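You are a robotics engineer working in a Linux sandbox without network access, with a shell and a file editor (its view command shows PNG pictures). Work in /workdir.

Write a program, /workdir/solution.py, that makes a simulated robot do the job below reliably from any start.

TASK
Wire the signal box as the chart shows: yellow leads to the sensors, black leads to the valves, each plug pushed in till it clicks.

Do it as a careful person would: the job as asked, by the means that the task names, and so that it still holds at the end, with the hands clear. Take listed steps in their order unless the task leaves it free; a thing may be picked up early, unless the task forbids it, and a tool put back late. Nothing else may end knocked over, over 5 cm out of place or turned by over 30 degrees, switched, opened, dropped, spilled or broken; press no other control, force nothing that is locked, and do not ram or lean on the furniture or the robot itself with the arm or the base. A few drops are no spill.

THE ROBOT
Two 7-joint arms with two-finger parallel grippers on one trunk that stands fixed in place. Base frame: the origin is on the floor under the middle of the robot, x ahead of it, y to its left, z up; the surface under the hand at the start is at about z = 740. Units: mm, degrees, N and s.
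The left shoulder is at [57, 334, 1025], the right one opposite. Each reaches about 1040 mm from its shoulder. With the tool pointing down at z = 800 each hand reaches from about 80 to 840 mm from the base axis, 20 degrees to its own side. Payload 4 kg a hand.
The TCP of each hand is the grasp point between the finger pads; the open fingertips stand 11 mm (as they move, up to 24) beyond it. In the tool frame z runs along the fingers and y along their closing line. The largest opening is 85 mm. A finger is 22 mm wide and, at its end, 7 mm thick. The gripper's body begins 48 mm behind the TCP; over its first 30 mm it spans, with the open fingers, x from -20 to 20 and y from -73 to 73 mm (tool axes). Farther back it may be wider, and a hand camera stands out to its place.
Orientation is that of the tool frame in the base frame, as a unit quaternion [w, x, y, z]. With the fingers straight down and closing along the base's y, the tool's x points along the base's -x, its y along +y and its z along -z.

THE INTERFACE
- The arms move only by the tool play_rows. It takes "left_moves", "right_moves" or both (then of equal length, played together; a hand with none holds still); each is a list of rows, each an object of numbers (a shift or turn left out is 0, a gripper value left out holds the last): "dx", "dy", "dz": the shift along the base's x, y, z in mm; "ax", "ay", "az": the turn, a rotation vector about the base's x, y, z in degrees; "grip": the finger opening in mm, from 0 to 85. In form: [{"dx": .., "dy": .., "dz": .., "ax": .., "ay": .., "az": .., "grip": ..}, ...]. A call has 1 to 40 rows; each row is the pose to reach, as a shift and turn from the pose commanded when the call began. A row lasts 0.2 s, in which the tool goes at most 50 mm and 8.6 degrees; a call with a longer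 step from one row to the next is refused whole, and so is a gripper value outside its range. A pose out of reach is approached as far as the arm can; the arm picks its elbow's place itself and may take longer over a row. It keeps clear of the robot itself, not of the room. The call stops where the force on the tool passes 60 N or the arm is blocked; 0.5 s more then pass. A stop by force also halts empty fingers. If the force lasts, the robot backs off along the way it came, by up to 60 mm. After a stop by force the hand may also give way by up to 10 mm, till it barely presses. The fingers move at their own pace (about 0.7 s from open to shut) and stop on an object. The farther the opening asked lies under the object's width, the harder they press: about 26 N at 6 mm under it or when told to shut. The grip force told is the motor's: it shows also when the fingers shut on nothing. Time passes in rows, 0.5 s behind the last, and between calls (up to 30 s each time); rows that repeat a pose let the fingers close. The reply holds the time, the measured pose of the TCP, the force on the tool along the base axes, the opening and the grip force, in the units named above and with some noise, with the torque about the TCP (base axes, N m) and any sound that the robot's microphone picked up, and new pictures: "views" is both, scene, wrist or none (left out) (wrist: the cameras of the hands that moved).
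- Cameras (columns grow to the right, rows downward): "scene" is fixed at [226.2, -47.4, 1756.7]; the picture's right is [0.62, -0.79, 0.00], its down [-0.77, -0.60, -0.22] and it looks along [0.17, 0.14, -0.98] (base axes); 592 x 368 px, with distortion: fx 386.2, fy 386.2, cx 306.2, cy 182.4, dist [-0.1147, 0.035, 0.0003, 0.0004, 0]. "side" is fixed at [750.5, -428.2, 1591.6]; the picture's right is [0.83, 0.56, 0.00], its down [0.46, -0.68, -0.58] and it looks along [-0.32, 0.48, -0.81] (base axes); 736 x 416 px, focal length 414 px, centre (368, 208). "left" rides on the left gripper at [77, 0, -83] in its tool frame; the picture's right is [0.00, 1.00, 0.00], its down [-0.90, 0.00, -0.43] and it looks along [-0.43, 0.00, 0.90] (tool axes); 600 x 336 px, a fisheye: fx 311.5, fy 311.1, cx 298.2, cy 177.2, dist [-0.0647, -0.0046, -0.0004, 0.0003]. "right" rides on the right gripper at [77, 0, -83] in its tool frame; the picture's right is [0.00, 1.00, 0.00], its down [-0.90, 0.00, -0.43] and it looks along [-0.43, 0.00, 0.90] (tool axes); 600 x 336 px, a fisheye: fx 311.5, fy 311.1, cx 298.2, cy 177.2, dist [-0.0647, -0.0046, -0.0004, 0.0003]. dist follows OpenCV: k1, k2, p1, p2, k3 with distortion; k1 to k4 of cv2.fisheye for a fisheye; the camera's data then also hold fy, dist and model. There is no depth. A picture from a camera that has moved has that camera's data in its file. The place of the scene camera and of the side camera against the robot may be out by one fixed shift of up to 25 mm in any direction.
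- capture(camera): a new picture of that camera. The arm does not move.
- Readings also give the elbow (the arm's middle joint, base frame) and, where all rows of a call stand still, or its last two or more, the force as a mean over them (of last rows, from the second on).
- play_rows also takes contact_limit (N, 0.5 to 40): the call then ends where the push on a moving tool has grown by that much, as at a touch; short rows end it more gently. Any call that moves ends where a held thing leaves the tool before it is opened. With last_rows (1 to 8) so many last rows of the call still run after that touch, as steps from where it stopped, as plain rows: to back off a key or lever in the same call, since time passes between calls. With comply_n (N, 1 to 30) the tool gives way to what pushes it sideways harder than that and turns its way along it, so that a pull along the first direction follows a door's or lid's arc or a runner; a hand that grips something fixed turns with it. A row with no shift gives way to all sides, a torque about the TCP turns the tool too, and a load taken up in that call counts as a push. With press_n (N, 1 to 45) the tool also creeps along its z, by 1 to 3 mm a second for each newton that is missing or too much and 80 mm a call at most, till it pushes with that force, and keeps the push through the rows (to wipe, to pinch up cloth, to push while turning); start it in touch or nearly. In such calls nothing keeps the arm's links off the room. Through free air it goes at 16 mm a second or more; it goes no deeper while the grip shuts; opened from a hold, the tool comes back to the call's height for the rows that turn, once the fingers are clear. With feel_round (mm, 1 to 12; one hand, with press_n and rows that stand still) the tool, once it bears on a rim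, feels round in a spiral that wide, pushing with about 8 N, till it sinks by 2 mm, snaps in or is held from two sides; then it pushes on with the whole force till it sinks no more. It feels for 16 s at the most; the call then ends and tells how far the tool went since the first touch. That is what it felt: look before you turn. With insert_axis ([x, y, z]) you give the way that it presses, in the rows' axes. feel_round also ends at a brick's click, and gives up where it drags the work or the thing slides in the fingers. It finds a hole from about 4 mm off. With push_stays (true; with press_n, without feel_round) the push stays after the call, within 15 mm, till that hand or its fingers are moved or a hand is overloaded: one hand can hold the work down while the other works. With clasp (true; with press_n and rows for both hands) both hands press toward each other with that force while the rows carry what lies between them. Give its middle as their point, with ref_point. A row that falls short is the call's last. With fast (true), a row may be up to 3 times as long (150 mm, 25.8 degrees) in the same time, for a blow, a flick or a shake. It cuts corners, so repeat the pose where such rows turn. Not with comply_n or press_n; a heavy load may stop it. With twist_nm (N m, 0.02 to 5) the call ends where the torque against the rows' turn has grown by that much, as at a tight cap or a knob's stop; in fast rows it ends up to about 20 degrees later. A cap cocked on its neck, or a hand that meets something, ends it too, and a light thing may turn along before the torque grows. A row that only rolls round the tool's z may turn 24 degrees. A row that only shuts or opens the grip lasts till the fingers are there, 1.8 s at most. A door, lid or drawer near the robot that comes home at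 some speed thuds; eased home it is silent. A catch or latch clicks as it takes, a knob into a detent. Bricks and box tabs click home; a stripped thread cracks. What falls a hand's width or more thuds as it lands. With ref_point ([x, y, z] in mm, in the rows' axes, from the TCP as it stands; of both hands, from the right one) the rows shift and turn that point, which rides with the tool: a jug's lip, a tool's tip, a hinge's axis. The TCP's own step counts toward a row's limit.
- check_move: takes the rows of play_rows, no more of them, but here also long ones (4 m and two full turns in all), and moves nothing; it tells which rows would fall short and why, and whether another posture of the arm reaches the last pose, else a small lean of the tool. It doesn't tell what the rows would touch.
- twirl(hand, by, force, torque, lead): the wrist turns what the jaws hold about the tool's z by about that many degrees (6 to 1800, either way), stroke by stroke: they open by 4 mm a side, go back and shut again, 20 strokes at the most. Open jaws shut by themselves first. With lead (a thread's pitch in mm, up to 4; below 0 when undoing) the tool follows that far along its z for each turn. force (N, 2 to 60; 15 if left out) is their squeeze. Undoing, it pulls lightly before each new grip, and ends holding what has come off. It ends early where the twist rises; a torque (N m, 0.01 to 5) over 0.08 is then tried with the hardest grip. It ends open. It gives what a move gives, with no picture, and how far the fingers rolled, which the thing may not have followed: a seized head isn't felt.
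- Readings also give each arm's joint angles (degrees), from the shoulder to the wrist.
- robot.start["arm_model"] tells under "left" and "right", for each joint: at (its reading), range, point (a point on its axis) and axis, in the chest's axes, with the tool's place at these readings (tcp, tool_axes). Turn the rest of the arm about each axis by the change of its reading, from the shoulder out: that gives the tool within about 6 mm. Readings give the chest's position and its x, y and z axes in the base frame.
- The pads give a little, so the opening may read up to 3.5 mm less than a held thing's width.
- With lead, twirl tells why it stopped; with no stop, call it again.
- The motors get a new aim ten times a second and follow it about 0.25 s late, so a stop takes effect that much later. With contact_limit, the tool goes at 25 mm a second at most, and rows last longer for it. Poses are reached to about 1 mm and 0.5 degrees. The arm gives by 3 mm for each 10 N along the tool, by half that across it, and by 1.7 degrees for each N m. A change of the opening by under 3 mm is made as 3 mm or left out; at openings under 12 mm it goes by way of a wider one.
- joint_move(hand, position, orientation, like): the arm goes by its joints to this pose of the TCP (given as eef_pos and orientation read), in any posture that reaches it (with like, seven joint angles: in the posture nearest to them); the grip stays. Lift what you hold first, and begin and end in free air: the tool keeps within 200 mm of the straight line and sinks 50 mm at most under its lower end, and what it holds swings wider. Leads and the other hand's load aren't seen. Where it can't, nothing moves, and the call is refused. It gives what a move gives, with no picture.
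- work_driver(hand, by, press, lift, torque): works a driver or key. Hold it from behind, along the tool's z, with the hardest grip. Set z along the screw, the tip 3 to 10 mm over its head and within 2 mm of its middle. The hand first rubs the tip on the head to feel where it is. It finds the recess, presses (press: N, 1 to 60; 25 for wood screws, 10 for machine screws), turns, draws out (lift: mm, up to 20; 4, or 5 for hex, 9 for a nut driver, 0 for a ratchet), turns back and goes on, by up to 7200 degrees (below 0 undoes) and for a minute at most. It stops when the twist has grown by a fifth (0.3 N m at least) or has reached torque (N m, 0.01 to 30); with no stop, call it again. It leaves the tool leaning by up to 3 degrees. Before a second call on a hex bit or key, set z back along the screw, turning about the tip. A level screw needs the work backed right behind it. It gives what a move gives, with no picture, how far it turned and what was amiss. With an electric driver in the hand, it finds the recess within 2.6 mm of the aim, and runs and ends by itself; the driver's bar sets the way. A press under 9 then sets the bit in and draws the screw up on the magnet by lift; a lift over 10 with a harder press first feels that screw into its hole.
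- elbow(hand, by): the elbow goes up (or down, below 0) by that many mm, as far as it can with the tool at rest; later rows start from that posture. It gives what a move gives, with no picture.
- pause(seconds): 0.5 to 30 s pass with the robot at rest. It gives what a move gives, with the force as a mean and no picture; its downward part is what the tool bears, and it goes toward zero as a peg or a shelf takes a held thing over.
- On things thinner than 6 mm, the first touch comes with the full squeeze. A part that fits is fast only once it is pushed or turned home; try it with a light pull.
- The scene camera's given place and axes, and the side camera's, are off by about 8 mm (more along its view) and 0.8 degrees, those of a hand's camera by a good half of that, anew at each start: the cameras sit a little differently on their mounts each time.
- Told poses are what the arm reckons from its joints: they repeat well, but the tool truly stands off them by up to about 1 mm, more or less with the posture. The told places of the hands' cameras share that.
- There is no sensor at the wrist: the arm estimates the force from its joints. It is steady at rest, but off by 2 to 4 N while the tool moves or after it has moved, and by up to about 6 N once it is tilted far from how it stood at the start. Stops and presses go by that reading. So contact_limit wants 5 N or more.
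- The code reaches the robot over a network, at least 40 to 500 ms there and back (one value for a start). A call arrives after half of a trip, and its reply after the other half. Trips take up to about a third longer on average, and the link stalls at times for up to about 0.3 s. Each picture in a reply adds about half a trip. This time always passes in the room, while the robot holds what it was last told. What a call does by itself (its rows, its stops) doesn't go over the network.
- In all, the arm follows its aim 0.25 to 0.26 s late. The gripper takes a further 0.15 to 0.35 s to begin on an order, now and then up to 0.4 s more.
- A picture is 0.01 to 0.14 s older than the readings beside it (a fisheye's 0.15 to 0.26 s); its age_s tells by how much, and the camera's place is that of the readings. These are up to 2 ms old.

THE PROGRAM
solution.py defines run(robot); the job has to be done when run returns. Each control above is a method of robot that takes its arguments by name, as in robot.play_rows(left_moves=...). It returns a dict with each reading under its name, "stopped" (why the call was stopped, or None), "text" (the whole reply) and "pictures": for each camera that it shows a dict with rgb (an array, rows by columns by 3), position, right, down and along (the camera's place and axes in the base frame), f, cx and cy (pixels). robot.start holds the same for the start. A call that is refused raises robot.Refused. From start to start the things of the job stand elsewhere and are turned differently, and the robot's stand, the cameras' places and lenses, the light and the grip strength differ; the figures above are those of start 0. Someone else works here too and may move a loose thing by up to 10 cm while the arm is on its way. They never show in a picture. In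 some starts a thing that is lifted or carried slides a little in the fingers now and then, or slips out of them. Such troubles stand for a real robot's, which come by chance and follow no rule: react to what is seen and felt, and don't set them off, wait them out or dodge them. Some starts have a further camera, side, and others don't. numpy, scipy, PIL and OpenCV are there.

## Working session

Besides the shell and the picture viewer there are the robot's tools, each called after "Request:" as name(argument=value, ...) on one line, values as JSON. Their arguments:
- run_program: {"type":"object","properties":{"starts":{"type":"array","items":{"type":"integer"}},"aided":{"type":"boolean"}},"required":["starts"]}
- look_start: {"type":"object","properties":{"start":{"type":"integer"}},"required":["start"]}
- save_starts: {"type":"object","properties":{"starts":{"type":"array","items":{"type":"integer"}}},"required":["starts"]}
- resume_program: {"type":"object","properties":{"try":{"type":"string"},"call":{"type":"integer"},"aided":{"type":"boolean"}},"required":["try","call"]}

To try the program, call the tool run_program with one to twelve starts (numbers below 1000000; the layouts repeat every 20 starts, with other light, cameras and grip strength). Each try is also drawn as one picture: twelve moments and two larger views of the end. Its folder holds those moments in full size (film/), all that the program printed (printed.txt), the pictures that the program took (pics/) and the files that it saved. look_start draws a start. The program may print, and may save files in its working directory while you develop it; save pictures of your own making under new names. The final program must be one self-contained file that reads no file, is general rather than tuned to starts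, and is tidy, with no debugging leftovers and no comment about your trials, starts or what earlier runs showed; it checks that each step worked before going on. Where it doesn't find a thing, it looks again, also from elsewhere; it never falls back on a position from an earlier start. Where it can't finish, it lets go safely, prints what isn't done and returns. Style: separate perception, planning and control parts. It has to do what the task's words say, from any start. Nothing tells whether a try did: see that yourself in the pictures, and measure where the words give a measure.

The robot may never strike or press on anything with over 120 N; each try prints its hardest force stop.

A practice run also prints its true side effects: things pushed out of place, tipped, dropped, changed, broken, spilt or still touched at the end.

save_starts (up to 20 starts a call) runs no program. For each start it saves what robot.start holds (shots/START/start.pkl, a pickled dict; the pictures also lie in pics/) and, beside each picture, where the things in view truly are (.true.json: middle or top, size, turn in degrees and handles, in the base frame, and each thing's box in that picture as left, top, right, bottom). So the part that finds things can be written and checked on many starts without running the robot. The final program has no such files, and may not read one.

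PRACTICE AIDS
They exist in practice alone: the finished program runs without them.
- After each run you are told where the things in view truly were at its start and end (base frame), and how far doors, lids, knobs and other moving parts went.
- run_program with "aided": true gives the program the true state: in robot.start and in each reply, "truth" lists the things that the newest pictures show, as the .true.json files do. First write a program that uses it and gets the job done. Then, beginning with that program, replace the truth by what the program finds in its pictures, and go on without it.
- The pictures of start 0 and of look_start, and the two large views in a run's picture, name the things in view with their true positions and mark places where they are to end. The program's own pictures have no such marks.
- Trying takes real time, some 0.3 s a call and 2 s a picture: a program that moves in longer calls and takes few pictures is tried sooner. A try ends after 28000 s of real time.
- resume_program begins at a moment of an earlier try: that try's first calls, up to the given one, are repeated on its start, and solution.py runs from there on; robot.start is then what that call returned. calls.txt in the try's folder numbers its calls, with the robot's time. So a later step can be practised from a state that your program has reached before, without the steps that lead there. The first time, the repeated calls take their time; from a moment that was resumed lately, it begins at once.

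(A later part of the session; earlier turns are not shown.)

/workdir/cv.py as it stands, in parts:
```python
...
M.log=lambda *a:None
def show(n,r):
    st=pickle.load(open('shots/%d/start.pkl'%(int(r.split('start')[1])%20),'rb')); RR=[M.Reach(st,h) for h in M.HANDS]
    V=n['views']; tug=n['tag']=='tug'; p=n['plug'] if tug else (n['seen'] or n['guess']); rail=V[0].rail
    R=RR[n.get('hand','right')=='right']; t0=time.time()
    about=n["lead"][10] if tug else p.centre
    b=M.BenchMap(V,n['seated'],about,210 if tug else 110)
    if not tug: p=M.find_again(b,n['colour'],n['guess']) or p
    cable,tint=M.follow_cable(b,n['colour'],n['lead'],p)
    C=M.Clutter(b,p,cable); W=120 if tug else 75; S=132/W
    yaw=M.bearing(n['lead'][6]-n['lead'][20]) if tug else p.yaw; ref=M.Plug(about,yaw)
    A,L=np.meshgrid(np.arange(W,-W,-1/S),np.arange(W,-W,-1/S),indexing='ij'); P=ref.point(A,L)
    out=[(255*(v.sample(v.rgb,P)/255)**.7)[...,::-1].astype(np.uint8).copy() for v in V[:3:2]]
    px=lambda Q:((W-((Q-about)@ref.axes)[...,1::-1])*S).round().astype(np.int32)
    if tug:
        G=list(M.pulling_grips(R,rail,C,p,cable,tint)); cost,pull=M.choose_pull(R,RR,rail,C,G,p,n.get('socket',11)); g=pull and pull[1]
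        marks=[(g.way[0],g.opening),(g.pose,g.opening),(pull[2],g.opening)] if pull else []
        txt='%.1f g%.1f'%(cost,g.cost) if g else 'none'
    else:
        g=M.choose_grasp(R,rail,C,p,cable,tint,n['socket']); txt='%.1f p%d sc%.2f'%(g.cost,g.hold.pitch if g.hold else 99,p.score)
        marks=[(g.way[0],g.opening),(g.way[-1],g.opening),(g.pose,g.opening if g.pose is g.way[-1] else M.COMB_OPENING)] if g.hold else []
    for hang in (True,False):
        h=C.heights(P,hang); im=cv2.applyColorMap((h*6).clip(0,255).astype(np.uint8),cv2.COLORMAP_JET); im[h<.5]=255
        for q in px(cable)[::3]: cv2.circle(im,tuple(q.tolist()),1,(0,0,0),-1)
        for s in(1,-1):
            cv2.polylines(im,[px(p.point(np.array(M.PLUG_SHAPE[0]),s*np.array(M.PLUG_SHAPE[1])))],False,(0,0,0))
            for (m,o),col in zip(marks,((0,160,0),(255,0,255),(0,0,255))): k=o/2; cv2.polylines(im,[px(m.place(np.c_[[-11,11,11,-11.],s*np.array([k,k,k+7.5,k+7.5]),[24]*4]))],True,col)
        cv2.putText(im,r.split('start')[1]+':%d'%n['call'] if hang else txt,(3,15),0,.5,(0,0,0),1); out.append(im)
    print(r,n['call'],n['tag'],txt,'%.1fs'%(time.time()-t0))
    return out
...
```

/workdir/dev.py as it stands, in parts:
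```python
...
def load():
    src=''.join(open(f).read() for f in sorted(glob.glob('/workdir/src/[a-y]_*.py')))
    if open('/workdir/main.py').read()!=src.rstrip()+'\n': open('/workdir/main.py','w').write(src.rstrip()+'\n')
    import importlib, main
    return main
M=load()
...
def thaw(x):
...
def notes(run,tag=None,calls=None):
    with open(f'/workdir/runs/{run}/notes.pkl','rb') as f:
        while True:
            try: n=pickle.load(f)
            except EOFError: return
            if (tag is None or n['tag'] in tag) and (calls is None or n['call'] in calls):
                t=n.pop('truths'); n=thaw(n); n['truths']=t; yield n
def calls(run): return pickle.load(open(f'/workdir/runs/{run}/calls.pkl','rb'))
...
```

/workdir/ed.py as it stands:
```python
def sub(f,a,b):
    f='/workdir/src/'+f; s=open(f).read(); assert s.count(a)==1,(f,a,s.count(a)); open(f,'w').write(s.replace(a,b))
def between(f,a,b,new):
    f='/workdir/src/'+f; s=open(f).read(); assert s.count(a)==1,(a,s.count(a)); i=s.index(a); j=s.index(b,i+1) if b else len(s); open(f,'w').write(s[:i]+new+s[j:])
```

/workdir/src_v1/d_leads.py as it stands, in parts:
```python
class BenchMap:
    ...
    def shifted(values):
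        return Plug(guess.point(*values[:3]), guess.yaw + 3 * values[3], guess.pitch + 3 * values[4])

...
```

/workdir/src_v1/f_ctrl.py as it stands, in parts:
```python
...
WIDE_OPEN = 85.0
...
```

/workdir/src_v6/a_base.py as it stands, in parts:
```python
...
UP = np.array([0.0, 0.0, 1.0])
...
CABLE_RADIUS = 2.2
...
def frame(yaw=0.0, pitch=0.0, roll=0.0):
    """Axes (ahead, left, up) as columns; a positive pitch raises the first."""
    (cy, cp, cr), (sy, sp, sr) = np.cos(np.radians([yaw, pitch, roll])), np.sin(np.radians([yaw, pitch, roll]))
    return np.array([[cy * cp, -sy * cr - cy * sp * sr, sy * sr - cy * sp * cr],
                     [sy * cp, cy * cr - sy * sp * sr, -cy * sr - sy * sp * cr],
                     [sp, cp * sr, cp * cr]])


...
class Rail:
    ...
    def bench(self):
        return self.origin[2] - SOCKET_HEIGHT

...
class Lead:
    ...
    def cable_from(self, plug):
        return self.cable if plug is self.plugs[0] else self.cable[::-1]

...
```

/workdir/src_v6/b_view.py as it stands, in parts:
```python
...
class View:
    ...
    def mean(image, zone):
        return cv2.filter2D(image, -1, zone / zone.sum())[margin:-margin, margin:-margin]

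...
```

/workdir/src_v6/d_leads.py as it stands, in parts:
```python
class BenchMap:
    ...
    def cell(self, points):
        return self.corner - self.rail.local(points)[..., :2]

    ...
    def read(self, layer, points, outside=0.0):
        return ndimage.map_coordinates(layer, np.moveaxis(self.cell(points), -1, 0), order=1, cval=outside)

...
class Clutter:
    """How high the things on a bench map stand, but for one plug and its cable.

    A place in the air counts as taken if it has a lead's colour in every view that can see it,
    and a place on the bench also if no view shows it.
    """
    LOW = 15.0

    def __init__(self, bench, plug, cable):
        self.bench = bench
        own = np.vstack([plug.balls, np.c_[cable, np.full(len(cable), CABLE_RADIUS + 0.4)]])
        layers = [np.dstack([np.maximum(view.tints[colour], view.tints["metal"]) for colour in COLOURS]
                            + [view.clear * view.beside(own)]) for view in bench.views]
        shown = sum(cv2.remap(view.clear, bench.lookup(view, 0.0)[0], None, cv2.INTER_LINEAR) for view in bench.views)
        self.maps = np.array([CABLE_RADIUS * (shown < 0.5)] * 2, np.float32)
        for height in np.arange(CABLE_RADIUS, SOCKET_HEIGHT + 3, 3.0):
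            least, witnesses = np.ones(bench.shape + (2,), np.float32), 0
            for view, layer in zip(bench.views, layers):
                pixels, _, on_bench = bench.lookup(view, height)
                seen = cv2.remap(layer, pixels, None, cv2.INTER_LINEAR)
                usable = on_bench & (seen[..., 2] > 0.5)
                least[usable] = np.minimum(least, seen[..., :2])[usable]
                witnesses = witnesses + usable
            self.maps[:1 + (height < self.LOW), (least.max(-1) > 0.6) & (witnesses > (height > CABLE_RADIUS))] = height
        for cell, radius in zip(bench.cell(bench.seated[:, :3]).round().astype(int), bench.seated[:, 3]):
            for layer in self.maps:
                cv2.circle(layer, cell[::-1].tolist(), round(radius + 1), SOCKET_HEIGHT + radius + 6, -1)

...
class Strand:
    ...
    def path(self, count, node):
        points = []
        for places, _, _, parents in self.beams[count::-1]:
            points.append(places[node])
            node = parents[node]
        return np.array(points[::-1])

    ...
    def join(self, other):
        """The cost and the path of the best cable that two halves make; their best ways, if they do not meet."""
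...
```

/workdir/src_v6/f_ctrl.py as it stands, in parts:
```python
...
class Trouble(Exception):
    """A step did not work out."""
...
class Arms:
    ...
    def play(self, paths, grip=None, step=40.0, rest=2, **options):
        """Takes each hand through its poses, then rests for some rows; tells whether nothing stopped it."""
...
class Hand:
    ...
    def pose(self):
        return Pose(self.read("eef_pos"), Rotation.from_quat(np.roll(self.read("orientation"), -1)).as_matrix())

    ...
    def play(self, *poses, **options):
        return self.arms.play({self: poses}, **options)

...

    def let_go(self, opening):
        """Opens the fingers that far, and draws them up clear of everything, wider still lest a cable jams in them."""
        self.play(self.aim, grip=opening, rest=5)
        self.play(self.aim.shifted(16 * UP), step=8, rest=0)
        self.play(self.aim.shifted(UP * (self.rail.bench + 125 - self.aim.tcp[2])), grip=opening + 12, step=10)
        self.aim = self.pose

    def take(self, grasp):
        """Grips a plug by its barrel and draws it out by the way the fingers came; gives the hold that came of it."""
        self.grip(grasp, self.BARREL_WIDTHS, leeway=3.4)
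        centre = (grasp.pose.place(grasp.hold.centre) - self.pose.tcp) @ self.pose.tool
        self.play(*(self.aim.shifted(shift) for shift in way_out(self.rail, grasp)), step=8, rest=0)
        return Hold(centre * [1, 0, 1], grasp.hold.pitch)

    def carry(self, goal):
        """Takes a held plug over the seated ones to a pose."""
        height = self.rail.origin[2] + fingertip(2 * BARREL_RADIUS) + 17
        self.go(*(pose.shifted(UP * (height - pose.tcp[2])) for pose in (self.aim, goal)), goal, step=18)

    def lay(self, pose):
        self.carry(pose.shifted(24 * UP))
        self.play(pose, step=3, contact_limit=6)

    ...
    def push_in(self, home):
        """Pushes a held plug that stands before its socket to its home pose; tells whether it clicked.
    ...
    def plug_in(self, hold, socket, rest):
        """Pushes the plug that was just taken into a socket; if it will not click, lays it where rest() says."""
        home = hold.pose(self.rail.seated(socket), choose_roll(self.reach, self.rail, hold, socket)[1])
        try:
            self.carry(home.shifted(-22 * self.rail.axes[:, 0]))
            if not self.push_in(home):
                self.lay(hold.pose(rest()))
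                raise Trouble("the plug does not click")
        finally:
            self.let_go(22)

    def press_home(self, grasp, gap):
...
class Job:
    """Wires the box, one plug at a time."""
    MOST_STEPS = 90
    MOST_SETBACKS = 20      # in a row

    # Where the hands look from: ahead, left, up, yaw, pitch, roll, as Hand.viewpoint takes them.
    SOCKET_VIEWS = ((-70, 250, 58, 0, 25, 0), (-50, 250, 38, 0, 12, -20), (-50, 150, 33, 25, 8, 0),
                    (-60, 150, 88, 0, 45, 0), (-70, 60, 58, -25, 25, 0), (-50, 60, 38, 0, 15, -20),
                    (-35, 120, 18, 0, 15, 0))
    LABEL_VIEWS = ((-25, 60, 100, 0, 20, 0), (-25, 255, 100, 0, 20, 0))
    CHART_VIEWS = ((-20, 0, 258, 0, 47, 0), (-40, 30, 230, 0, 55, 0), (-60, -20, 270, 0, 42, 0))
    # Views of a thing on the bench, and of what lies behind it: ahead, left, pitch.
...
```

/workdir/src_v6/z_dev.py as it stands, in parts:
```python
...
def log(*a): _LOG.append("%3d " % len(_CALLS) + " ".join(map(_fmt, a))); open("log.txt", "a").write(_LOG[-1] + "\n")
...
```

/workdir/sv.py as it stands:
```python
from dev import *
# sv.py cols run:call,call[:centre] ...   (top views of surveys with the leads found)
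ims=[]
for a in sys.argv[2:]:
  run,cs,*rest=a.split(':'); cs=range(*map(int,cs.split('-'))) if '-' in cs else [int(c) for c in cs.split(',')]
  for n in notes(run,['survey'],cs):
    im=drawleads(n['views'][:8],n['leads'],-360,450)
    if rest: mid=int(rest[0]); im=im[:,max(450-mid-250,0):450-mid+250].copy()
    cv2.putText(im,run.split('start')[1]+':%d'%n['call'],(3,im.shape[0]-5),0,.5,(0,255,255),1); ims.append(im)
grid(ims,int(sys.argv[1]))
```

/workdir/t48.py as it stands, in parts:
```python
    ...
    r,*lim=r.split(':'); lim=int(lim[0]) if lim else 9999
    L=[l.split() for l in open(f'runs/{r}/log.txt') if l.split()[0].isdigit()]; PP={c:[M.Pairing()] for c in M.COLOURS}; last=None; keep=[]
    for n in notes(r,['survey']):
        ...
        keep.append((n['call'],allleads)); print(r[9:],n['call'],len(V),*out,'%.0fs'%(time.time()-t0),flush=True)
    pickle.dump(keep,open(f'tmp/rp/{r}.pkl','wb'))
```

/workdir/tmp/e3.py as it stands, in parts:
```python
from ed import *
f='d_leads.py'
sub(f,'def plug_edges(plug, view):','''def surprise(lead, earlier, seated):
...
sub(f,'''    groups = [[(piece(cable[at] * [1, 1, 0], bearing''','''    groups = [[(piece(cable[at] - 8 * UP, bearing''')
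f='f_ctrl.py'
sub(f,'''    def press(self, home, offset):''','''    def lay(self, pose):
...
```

View /workdir/tmp/a.png

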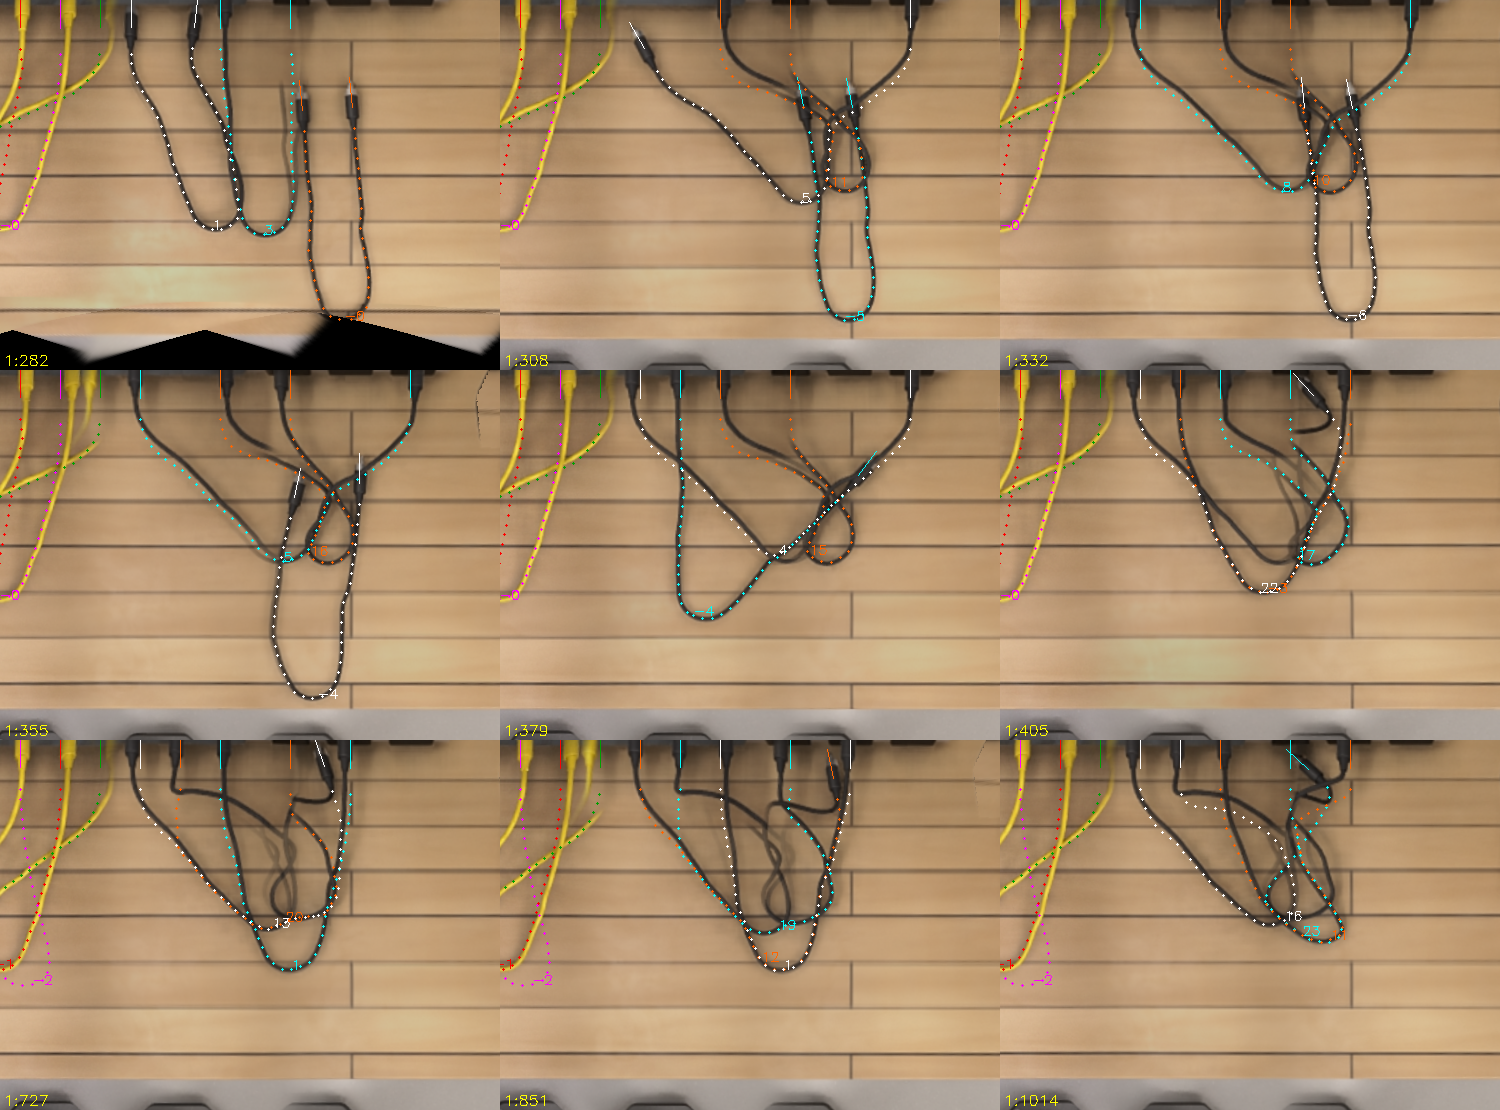

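```bash
cd /workdir && cat > t49.py <<'EOF'
import pickle,glob,numpy as np,sys,os
rows=[];carry=[]
for d in sorted(glob.glob('runs/01[4-9]_start*')):
    if not os.path.exists(d+'/calls.pkl'): continue
    C=pickle.load(open(d+'/calls.pkl','rb')); L=open(d+'/log.txt').read().split('\n')
    un=[int(l.split()[0]) for l in L if 'UNPLUG' in l or 'AGAIN' in l]
    for i,c in enumerate(C):
        a=c['args']; hs=[h for h in('left','right') if h+'_moves' in a]
        if 'pop' in str(c.get('heard')) and not any(0<=i-u<8 for u in un):
            print(d[5:],'POP',i+1)
            for j in range(i-2,i+1):
                b=C[j]; h=[h for h in('left','right') if h+'_moves' in b['args']]
                for k in h: print('    ',j+1,k,np.round(b[k+'_eef_pos']),b[k+'_width'],np.round(b[k+'_wrist_force'],1),b.get('heard') or '',len(b['args'][k+'_moves']),b['args'].get('contact_limit',''))
        if len(hs)==1 and 'contact_limit' not in a:
            h=hs[0]; m=a[h+'_moves']; F=np.array(c.get('mean force',c[h+'_wrist_force']))
            if m[-1].get('grip') and 28<m[-1]['grip']<40 and m[-1]['dz']>30: rows.append((np.linalg.norm(F),d[5:],i+1,F.round(1),'pop' in str(c.get('heard'))+str(C[min(i+1,len(C)-1)].get('heard'))))
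            if 12<c[h+'_width']<13.6 and 'grip' not in m[-1] and np.hypot(m[-1]['dx'],m[-1]['dy'])>25: carry.append((np.linalg.norm(F),d[5:],i+1,F.round(1),'pop' in str(c.get('heard'))))
for R in(rows,carry):
    print(len(R),np.percentile([r[0] for r in R],[50,90,99]).round(1))
    for r in sorted(R,key=lambda r:-r[0])[:12]: print('  ',r[1:])
EOF
python t49.py | cut -c1-130 | head -150
```

```text
015_start24 POP 187
     185 right [ 569. -302.  765.] 26.0 [-1.7  1.2  0.8]  13 8
     186 right [ 570. -303.  767.] 12.8 [-0.4 -0.7  4.8]  7 
     187 right [ 536. -280.  783.] 12.8 [ 0.3 -1.1 -2. ] pop 9 
016_start37 POP 375
     373 left [515.  98. 764.] 12.9 [1.4 0.3 2. ]  24 8
     374 left [515.  98. 764.] 2.4 [1.7 0.5 2.7]  7 
     375 left [428.  30. 767.] 2.7 [ 3.4  0.6 -1.2] pop, pop 22 
016_start44 POP 417
     415 right [ 564. -299.  766.] 3.6 [-0.3  1.1  2.4]  7 
     416 right [ 566. -253.  773.] 3.6 [12.3 -3.6  5. ]  14 
     417 right [ 551. -245.  766.] 3.6 [ 0.4 -0.2  3. ] pop 4 
017_start2005 POP 255
     253 left [536. 126. 801.] 12.8 [ -0.3 -11.7  -0.9]  3 
     254 left [535. 120. 802.] 22.1 [ 1.  -2.8 -0.2]  6 
     255 left [538. 135. 816.] 21.8 [0.3 1.6 1.5] pop 3 
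017_start3008 POP 149
     147 right [ 587. -294.  768.] 12.8 [0.  1.5 0.2]  7 
     148 right [ 577. -293.  787.] 12.8 [ 0.5  0.3 -1.8]  5 
     149 right [ 684. -140.  802.] 12.8 [0.5 1.7 0.8] pop 18 
018_start1 POP 398
     396 right [ 710. -211.  820.] 22.4 [-1.5 -0.7 -1.9]  3 
     397 right [ 709. -212.  862.] 34.8 [-4.5 -2.4 -5.9]  7 
     398 left [716. 329. 851.] 84.8 [-1.5  0.3  1.5] pop 13 
     398 right [716. -55. 857.] 84.8 [-0.8  0.3 -0.8] pop 13 
018_start1 POP 1371
     1369 right [ 603. -144.  804.] 17.2 [2.4 0.8 0.9]  3 
     1370 right [ 606. -144.  861.] 30.4 [ 9.1  2.  -7.4]  9 
     1371 left [614. 309. 939.] 85.2 [-0.7  0.2  0.4] pop 11 
     1371 right [602. -79. 945.] 84.8 [ 0.1  1.6 -0.2] pop 11 
018_start1 POP 1675
     1673 right [ 623. -117.  784.] 16.4 [4.2 0.1 0.3]  3 
     1674 right [ 622. -118.  864.] 29.6 [ 5.3  0.6 -4.3]  11 
     1675 left [614. 310. 939.] 85.2 [-0.4 -0.2  0.3] pop 10 
     1675 right [603. -77. 943.] 84.8 [0.8 1.6 1.7] pop 10 
018_start1 POP 1717
     1715 right [582. -61. 799.] 17.2 [4.1 0.  0.2]  3 
     1716 right [585. -61. 862.] 29.2 [10.7  4.2 -4. ]  9 
     1717 left [614. 354. 939.] 85.2 [-1.3 -0.4  1.4] pop 9 
     1717 right [592. -40. 944.] 85.2 [0.2 1.4 0.9] pop 9 
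788 [1.7 3.  5.5]
   ('017_start12007', 341, array([12.5,  2. , -2.3]), False)
   ('018_start1', 1849, array([11.5,  4.9, -2.3]), False)
   ('018_start1', 1716, array([10.7,  4.2, -4. ]), True)
   ('018_start1', 1370, array([ 9.1,  2. , -7.4]), True)
   ('018_start1', 949, array([ 9.5, -0.6, -3.1]), False)
   ('018_start1', 397, array([-4.5, -2.4, -5.9]), True)
   ('018_start1', 1674, array([ 5.3,  0.6, -4.3]), True)
   ('015_start26', 265, array([ 5.3,  0.2, -1.8]), False)
   ('017_start8015', 315, array([-2. , -0.7, -5.1]), False)
   ('017_start8015', 214, array([-1.1,  2.9, -3.9]), False)
   ('017_start8015', 234, array([-0.9,  2.3, -4.3]), False)
   ('015_start25', 238, array([ 3.9,  0.9, -2.5]), False)
638 [1.6 2.9 4.6]
   ('015_start27', 572, array([ 3.1,  1.8, 11.7]), False)
   ('015_start27', 152, array([ 0.5, -2.7,  9.6]), False)
   ('017_start2005', 252, array([-0.4, -8.3,  0.1]), False)
   ('015_start24', 361, array([1.5, 0.6, 5.5]), False)
   ('018_start3', 148, array([3.3, 0.4, 4.2]), False)
   ('016_start49', 123, array([-1.6, -0.3,  4.5]), False)
   ('017_start10004', 101, array([1.6, 2.2, 3.9]), False)
   ('018_start1', 1160, array([ 1.5, -3.9,  1.1]), False)
   ('016_start37', 187, array([-1.4,  3.1,  2.4]), False)
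   ('016_start53', 352, array([-3.1,  1. ,  2.5]), False)
   ('017_start1002', 259, array([-0.4, -1.5,  3.8]), False)
   ('016_start43', 145, array([-3.1, -0.5,  2.6]), False)
```

```bash
cd /workdir && export OMP_NUM_THREADS=1 OPENBLAS_NUM_THREADS=1 && time python cv.py 018_start1:588,593,731,736,833,838,875,880
```

```text
018_start1 588 close 20.0 p18 sc0.73 2.0s
018_start1 593 tug 10.6 g7.1 3.6s
018_start1 731 close 16.7 p20 sc0.70 2.1s
018_start1 736 tug 7.5 g5.1 4.3s
018_start1 833 close 10.7 p2 sc0.63 2.6s
018_start1 838 tug 9.6 g5.8 3.4s
018_start1 875 close 9.8 p3 sc0.75 2.5s
018_start1 880 tug 8.8 g5.4 3.3s
real	0m25.642s
user	0m24.935s
sys	0m1.109s
```

View /workdir/tmp/a.png

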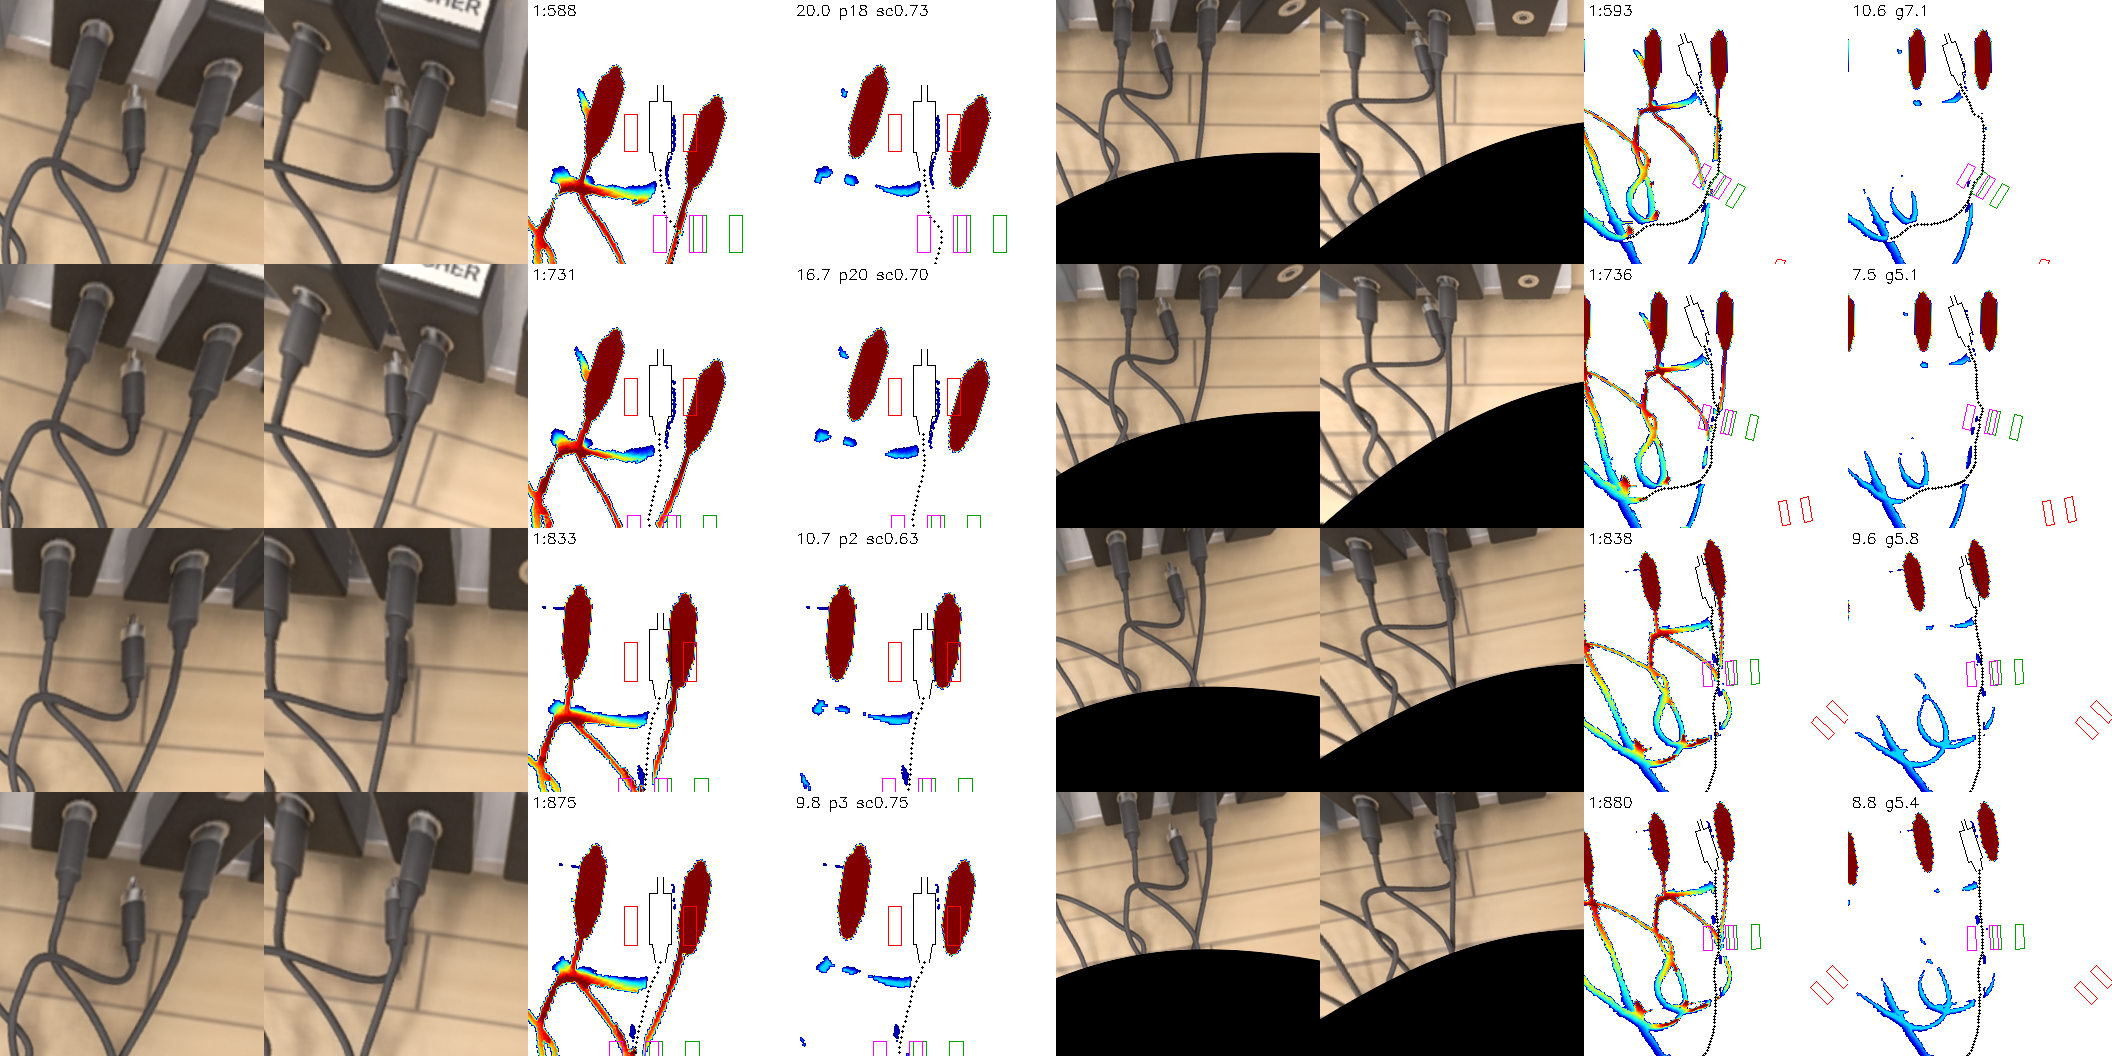

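```bash
cd /workdir && export OMP_NUM_THREADS=1 OPENBLAS_NUM_THREADS=1 && for x in "017_start3008 135 165" "017_start2005 238 265" "015_start24 172 205" "015_start27 140 162" "015_start27 560 585"; do set -- $x; echo == $1; awk -v a=$2 -v b=$3 '$1>=a && $1<=b' runs/$1/log.txt | grep -v -E " (plan|down|width) " | cut -c1-150; done; python sv.py 4 017_start3008:125-170:-170 017_start2005:230-268:100 015_start24:170-205:-170 015_start27:135-170:-100
```

```text
== 017_start3008
135 SEATED 1
139 survey 8 [] [8.2, 6.9, 7.6, 8.3, 8.4]
140 STEP black [-138.0 -233.0] 0.09 to 9 right 0.78
143 grasp 0.40 21.00 -4.50 7.57 from [-1.6 0.0] score 0.64 8.07 -5.57
149 HEARD pop
157 push 0 offset [7.4 -1.5 4.5] short -0.39 force [-11.7 -1.6 -2.4] 3 snap
161 SEATED 9
163 gaps {1: 0.0, 7: -1.0, 9: -0.5, 10: 1.0, 12: None}
== 017_start2005
240 survey 4 [] [10.4, 7.8, 7.8]
241 STEP yellow [-79.0 -68.0] -12.05 to 6 left 0.00
244 grasp 6.39 13.00 -1.00 11.85 from [-46.3 0.5] score 0.79 8.66 -9.85
249 combed [0.5 0.2 0.2] [-2.2 -0.6 0.0]
255 HEARD pop
256 TROUBLE the left hand does not get where it is sent
258 gaps {0: -0.5, 5: 0.0, 2: 0.0, 4: 0.0, 3: 0.5, 6: None, 9: None, 11: -1.0, 10: -0.5, 12: -1.0}
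264 survey 12 [] [8.6, 7.8, 18.0, 7.4]
265 STEP yellow [-28.0 -1.0] 5.95 to 6 left 0.00
== 015_start24
176 survey 8 [] [7.6, 7.4, 7.9, 7.3]
177 STEP black [-162.0 -240.0] -29.81 to 9 right 0.79
180 grasp 7.26 13.00 -1.00 2.00 from [-30.4 -2.2] score 0.65 6.67 -0.00
185 combed [0.2 -0.6 -0.2] [-1.7 1.2 0.8]
187 HEARD pop
190 push 0 over -3.00 short 12.26 force 21.05 
193 push 2.50 over -3.00 short 12.16 force 22.20 
197 push -2.50 over -0.31 short 7.76 force 18.83 
200 push 5 over -3.00 short 11.56 force 18.85 
204 push -5 over 0.88 short 3.16 force 9.11 snap
== 015_start27
144 push 5 over 18.00 short -12.24 force 17.23 
150 push -5 over 18.00 short -12.44 force 11.11 
156 TROUBLE the left hand does not get where it is sent
158 gaps {2: 0, 4: None, 10: 0, 12: 1}
162 survey 8 [] [9.7, 7.2, 7.9, 7.5, 7.3, 10.2]
== 015_start27
564 push 5 over 18.00 short -11.47 force 16.21 
570 push -5 over 18.00 short -12.17 force 16.26 
576 TROUBLE the left hand does not get where it is sent
578 gaps {0: 0, 5: -1, 1: None, 7: -1, 2: -1, 4: -1, 3: 1, 6: -1, 9: 0, 11: -1, 10: 0, 12: 0, 8: -1, 13: 0}
580 survey 4 [] [7.5]
581 STEP yellow [-53.0 149.0] -5.96 to 1 left 0.00
584 BLOCKED there is no room for the fingers
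```

View /workdir/tmp/a.png

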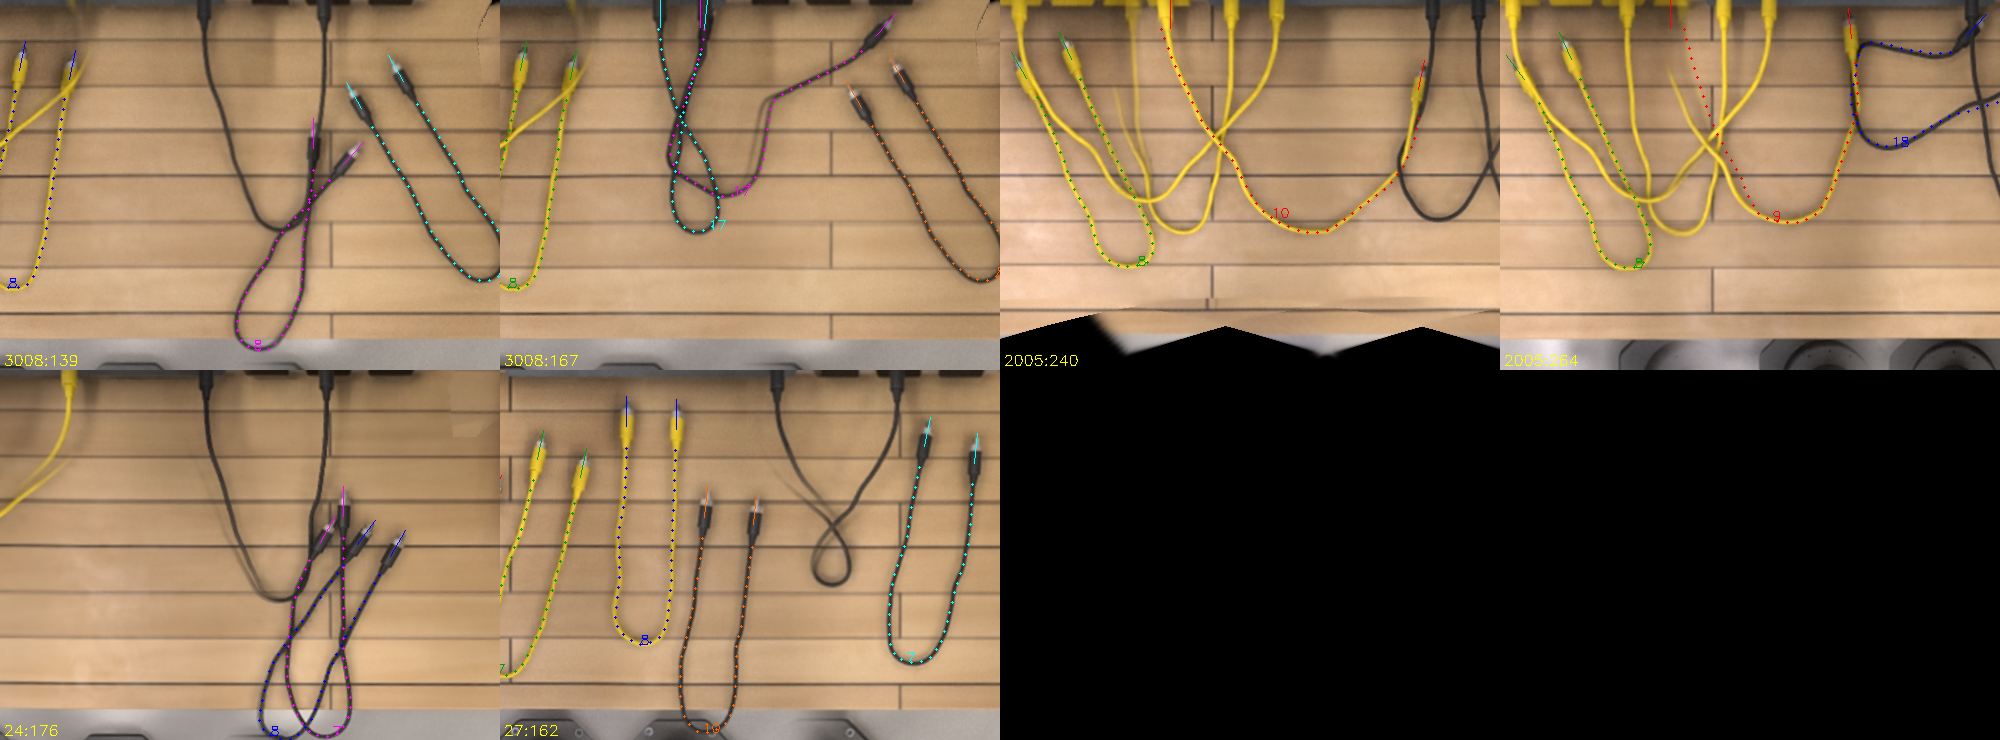

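```bash
cd /workdir && export OMP_NUM_THREADS=1 OPENBLAS_NUM_THREADS=1 && cat > t50.py <<'EOF'
# foreign cables along the plug at each grasp, from the survey traces
from dev import *
import os
def raw(run):
    with open(f'/workdir/runs/{run}/notes.pkl','rb') as f:
        while True:
            try: n=pickle.load(f)
            except EOFError: return
            rail=thaw(n['views'][0]['rail']); n.pop('views'); n.pop('truths'); n=thaw(n); n['rail']=rail; yield n
tot=0
for r in sys.argv[1:]:
    N=list(raw(r)); L=[l for l in open(f'runs/{r}/log.txt') if l.split()[0].isdigit()]
    S=pickle.load(open(f'tmp/rp/{r}.pkl','rb')) if os.path.exists(f'tmp/rp/{r}.pkl') else [(n['call'],n['leads']) for n in N if n['tag']=='survey']
    for n in N:
        if n['tag']!='close' or n['seen'] is None or n['call']>600: continue
        known={}
        for c,leads in S:
            if c<n['call']:
                for col in M.COLOURS:
                    if any(l.colour==col for l in leads): known[col]=[l for l in leads if l.colour==col]
        leads=sum(known.values(),[]); p=n['seen']; tot+=1; out=[]
        for l in leads:
            own=[q for q in l.plugs if np.linalg.norm(q.centre-p.centre)<14]
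            cab=l.cable_from(own[0])[10:] if own else l.cable
            cab=np.vstack([np.linspace(a,b,5,endpoint=False) for a,b in zip(cab,cab[1:])]); q=(cab-p.centre)@M.frame(p.yaw); h=cab[:,2]-n['rail'].bench
            m=(abs(q[:,0])<14)&(abs(q[:,1])<12)
            if m.sum(): k=np.flatnonzero(m); out+=['%s%s n%d left %.0f..%.0f h%.0f'%(l.colour[0],'own' if own else len(l.sockets),m.sum(),q[k[0],1],q[k[-1],1],h[m].mean())]
        nxt=[l.strip() for l in L if int(l.split()[0])>=n['call']]; ev=[]
        for l in nxt:
            if ' survey' in l or ' gaps' in l: break
            w=l.split()
            if w[1]=='grasp': ev+=['g%s from%s'%(w[2],l[l.index('['):l.index(']')+1]),'z'+w[-2]]
            if w[1] in('HEARD','TROUBLE','BLOCKED','SEATED'): ev+=[' '.join(w[1:5] if w[1]!='BLOCKED' else w[1:2])]
        if out: print(r[9:],n['call'],n['colour'][0],out,*ev)
print(tot)
EOF
ls tmp/rp; python t50.py 015_start24 015_start25 015_start32 016_start44 016_start39 017_start3008 017_start11013 017_start12007 017_start2005 017_start10004 018_start1 018_start3 | cut -c1-200
```

```text
015_start24.pkl
015_start25.pkl
015_start32.pkl
016_start39.pkl
016_start44.pkl
017_start10004.pkl
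017_start11013.pkl
017_start12007.pkl
017_start2005.pkl
017_start3008.pkl
24 159 b ['b2 n31 left 5..9 h6'] g9.40 from[-37.7 -1.4] z6.71 BLOCKED
24 180 b ['b2 n12 left 7..12 h3'] g7.26 from[-30.4 -2.2] z6.67 HEARD pop SEATED 9
25 157 b ['b2 n11 left -12..-8 h33'] g3.61 from[-0.0 15.0] z6.68 SEATED 10
25 199 y ['y2 n8 left 12..7 h41'] g3.29 from[-30.5 -0.5] z6.50 SEATED 3
25 244 y ['b2 n35 left -11..-4 h13'] g4.99 from[1.4 8.0] z15.19 SEATED 6
25 331 y ['y2 n17 left -4..8 h41'] g8.15 from[-37.3 -0.6] z6.40 BLOCKED
32 74 b ['b0 n2 left -12..-11 h3'] g2.02 from[-0.0 0.0] z7.63 SEATED 13
32 339 y ['y2 n22 left -3..7 h41'] g10.24 from[-30.4 -14.8] z6.40 BLOCKED
44 177 y ['y1 n2 left -6..-7 h6'] g8.68 from[-37.4 1.2] z5.30 BLOCKED
44 323 y ['y2 n16 left 1..-12 h33'] g3.65 from[-0.0 15.0] z6.26 SEATED 6
44 494 y ['y2 n19 left -11..0 h39'] g9.65 from[-43.9 8.1] z6.42 BLOCKED
39 213 y ['y2 n10 left 8..12 h40'] g8.20 from[-30.5 -22.0] z7.53 BLOCKED
3008 143 b ['b2 n29 left -4..-6 h26'] g0.40 from[-1.6 0.0] z8.07 HEARD pop SEATED 9
3008 226 b ['b2 n19 left -7..-12 h41'] g11.67 from[-49.8 -22.3] z8.07 BLOCKED
3008 267 b ['b2 n52 left 11..-2 h17'] g6.99 from[-30.5 -14.9] z6.51 SEATED 11
3008 387 y ['y2 n29 left -4..0 h40'] g4.56 from[-0.0 23.0] z6.51 SEATED 6
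3008 409 y ['y2 n17 left 1..-11 h42'] g3.92 from[-0.0 23.0] z6.50 SEATED 5
11013 129 b ['b0 n29 left -3..-9 h6'] g3.28 from[-0.0 0.0] z6.51 TROUBLE the plug does
11013 163 b ['b0 n17 left -7..-12 h6'] g5.80 from[-0.0 0.0] z6.51 SEATED 12
11013 294 y ['y2 n1 left -12..-12 h38'] g7.91 from[-57.6 -16.1] z6.49 BLOCKED
11013 313 y ['y2 n32 left 12..-10 h33'] g6.06 from[-0.0 -23.0] z6.50 SEATED 1
11013 408 b ['b2 n32 left -10..3 h39'] g4.56 from[0.0 23.0] z6.52 SEATED 8
12007 223 y ['y2 n30 left 1..4 h37'] g8.78 from[-0.0 23.0] z6.48 BLOCKED
12007 372 y ['y2 n30 left -0..-11 h41'] g5.63 from[-78.5 1.0] z6.49 SEATED 1
2005 158 b ['b2 n14 left -12..-7 h33'] g3.85 from[0.0 15.0] z6.51 SEATED 10
2005 244 y ['b2 n33 left -7..-7 h25'] g6.39 from[-46.3 0.5] z8.66 HEARD pop TROUBLE the left hand
2005 268 y ['b1 n10 left -5..-11 h2'] g4.47 from[-37.3 1.0] z6.51 SEATED 6
2005 317 y ['y2 n11 left -11..-4 h42'] g7.80 from[-71.9 0.2] z6.50 BLOCKED
2005 340 y ['y2 n17 left -0..10 h41'] g9.12 from[-50.6 -0.0] z6.50 BLOCKED
10004 323 b ['bown n9 left 12..9 h7'] g3.50 from[-0.0 0.0] z6.49 SEATED 8
1 141 b ['b0 n29 left 8..6 h1'] g5.44 from[-65.1 -3.7] z6.51 TROUBLE the fingers do
1 336 b ['b2 n53 left 12..-9 h13'] g7.42 from[-0.0 23.0] z6.50 BLOCKED
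1 383 b ['b2 n30 left -4..-7 h24'] g2.00 from[0.0 0.0] z6.50 SEATED 12 HEARD pop
1 507 y ['y2 n29 left -3..3 h39'] g6.06 from[-8.3 23.0] z14.78 TROUBLE something is under
3 549 b ['y2 n25 left 12..-12 h34'] g4.28 from[-30.5 -0.3] z6.49 SEATED 10
218
```

```bash
cd /workdir && cat ed.py t47.py
```

```text
def sub(f,a,b):
    f='/workdir/src/'+f; s=open(f).read(); assert s.count(a)==1,(f,a,s.count(a)); open(f,'w').write(s.replace(a,b))
def between(f,a,b,new):
    f='/workdir/src/'+f; s=open(f).read(); assert s.count(a)==1,(a,s.count(a)); i=s.index(a); j=s.index(b,i+1) if b else len(s); open(f,'w').write(s[:i]+new+s[j:])
from t43 import *
from functools import lru_cache
src=open('t45.py').read(); exec(src[src.index('def margins'):src.index('if not os.path')])
H=pickle.load(open('tmp/hard.pkl','rb')); F=[];TC=[]; t0=time.time(); tv=0
for c in H:
    b=M.BenchMap(thaw(c['views']),c['seated']); u=sorted(i for t in c['true']+c['fin'] for i in t); pl=c['plugs']
    R={(pl.index(l.plugs[0]),pl.index(l.plugs[1])):(l.doubt,l.cable) for l in M.possible_leads(b,c['colour'],[pl[i] for i in u])}; f,tc=margins(c,R); F.append(f); TC+=tc
print('%.1fs'%((time.time()-t0)/len(H)),'true',np.percentile(TC,[10,50,90,97,100]).round(1))
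for w in(0,.2,.4):
    m=np.array([(f@[1,w]).min() for f in F]); print('  ',w,np.sort(m)[:7].round(1),np.percentile(m,[25,50,75]).round(1),'loss',*['%.2f'%(1/(1+np.exp(m/s))).sum() for s in(1,2)],flush=True)
```

```bash
cd /workdir && export OMP_NUM_THREADS=1 OPENBLAS_NUM_THREADS=1 && cat > tmp/e70.py <<'EOF'
from ed import *
between('f_ctrl.py','    def let_go(self, opening):','    def take(self',
'''    def let_go(self, opening):
        """Opens the fingers that far, draws them up clear of the plugs and opens them wide, lest a cable jams in them."""
        self.play(self.aim, grip=opening, rest=5)
        self.play(self.aim.shifted(16 * UP), step=8, rest=0)
        self.play(self.aim.shifted(UP * max(self.rail.bench + 95 - self.aim.tcp[2], 0)), grip=opening + 12, step=8, rest=0)
        self.play(self.aim, grip=WIDE_OPEN, rest=6)
        self.play(self.aim.shifted(30 * UP), step=10)
        self.aim = self.pose

''')
sub('f_ctrl.py','''            if not self.push_in(home):
                self.lay(hold.pose(rest()))
                raise Trouble("the plug does not click")
        finally:''','''            if not self.push_in(home):
                raise Trouble("the plug does not click")
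        except Trouble:
            self.lay(hold.pose(rest()))
            raise
        finally:''')
sub('f_ctrl.py','if it will not click, lays it where rest() says','if that fails, lays it where rest() says')
sub('f_ctrl.py','MOST_STEPS = 90\n    MOST_SETBACKS = 20 ','MOST_STEPS = 50\n    MOST_SETBACKS = 16 ')
sub('d_leads.py','''    A place in the air counts as taken if it has a lead's colour in every view that can see it,
    and a place on the bench also if no view shows it.
    """
    LOW = 15.0

    def __init__(self, bench, plug, cable):
        self.bench = bench
''','''    A place in the air counts as taken if it has a lead's colour in every view that can see it: two or more,
    unless one of the other leads was traced there. A place on the bench also counts if no view shows it.
    """
    LOW = 15.0

    def __init__(self, bench, plug, cable, others):
        self.bench = bench
''')
sub('d_leads.py','''            self.maps[:1 + (height < self.LOW), (least.max(-1) > 0.6) & (witnesses > (height > CABLE_RADIUS))] = height
''','''            traced = np.zeros(bench.shape, np.uint8)
            for lead in others:
                for ends in zip(lead.cable, lead.cable[1:]):
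                    if abs(ends[0][2] - bench.rail.bench - height) < 4:
                        cv2.line(traced, *bench.cell(np.array(ends))[:, ::-1].round().astype(int).tolist(), 1, 5)
            taken = (least.max(-1) > 0.6) & ((witnesses > (height > CABLE_RADIUS)) | (traced > 0))
            self.maps[:1 + (height < self.LOW), taken] = height
''')
EOF
PYTHONPATH=. python tmp/e70.py && cat > cv.py.new <<'EOF'
EOF
python - <<'EOF'
s=open('/workdir/cv.py').read()
s=s.replace("C=M.Clutter(b,p,cable);","C=M.Clutter(b,p,cable,others(r,n,p));")
s=s.replace("def show(n,r):","""import os,functools
@functools.lru_cache(None)
def surveys(r):
    if os.path.exists(f'tmp/rp/{r}.pkl'): return pickle.load(open(f'tmp/rp/{r}.pkl','rb'))
    out=[]
    with open(f'/workdir/runs/{r}/notes.pkl','rb') as f:
        while True:
            try: n=pickle.load(f)
            except EOFError: return out
            if n['tag']=='survey': out.append((n['call'],thaw(n['leads'])))
def others(r,n,p):
    known={}
    for c,leads in surveys(r):
        if c<n['call']:
            for col in M.COLOURS:
                if any(l.colour==col for l in leads): known[col]=[l for l in leads if l.colour==col]
    leads=sum(known.values(),[]); own=min(leads,key=lambda l:min(np.linalg.norm(q.centre-p.centre) for q in l.plugs))
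    n['lead']=own.cable_from(min(own.plugs,key=lambda q:np.linalg.norm(q.centre-p.centre)))
    return [] if os.environ.get('NO') else [l for l in leads if l is not own]
def show(n,r):""")
s=s.replace("    about=n[\"lead\"][10]","    others(r,n,p); about=n[\"lead\"][10]")
open('/workdir/cv.py','w').write(s)
EOF
rm cv.py.new; python cv.py 017_start3008:143,267 017_start2005:244,268 018_start1:383,141 015_start24:180 015_start25:244 017_start11013:129,163
```

```text
017_start3008 143 close 3.9 p7 sc0.64 2.1s
017_start3008 267 close 13.8 p-3 sc0.62 1.5s
017_start2005 244 close 9.1 p9 sc0.79 1.6s
017_start2005 268 close 6.1 p9 sc0.88 1.5s
018_start1 141 close 6.2 p8 sc0.68 1.8s
018_start1 383 close 4.0 p5 sc0.69 1.4s
015_start24 180 close 11.8 p-1 sc0.65 2.4s
015_start25 244 close 5.9 p-5 sc0.82 1.6s
017_start11013 129 close 5.7 p0 sc0.60 1.9s
017_start11013 163 close 6.1 p2 sc0.77 1.5s
```

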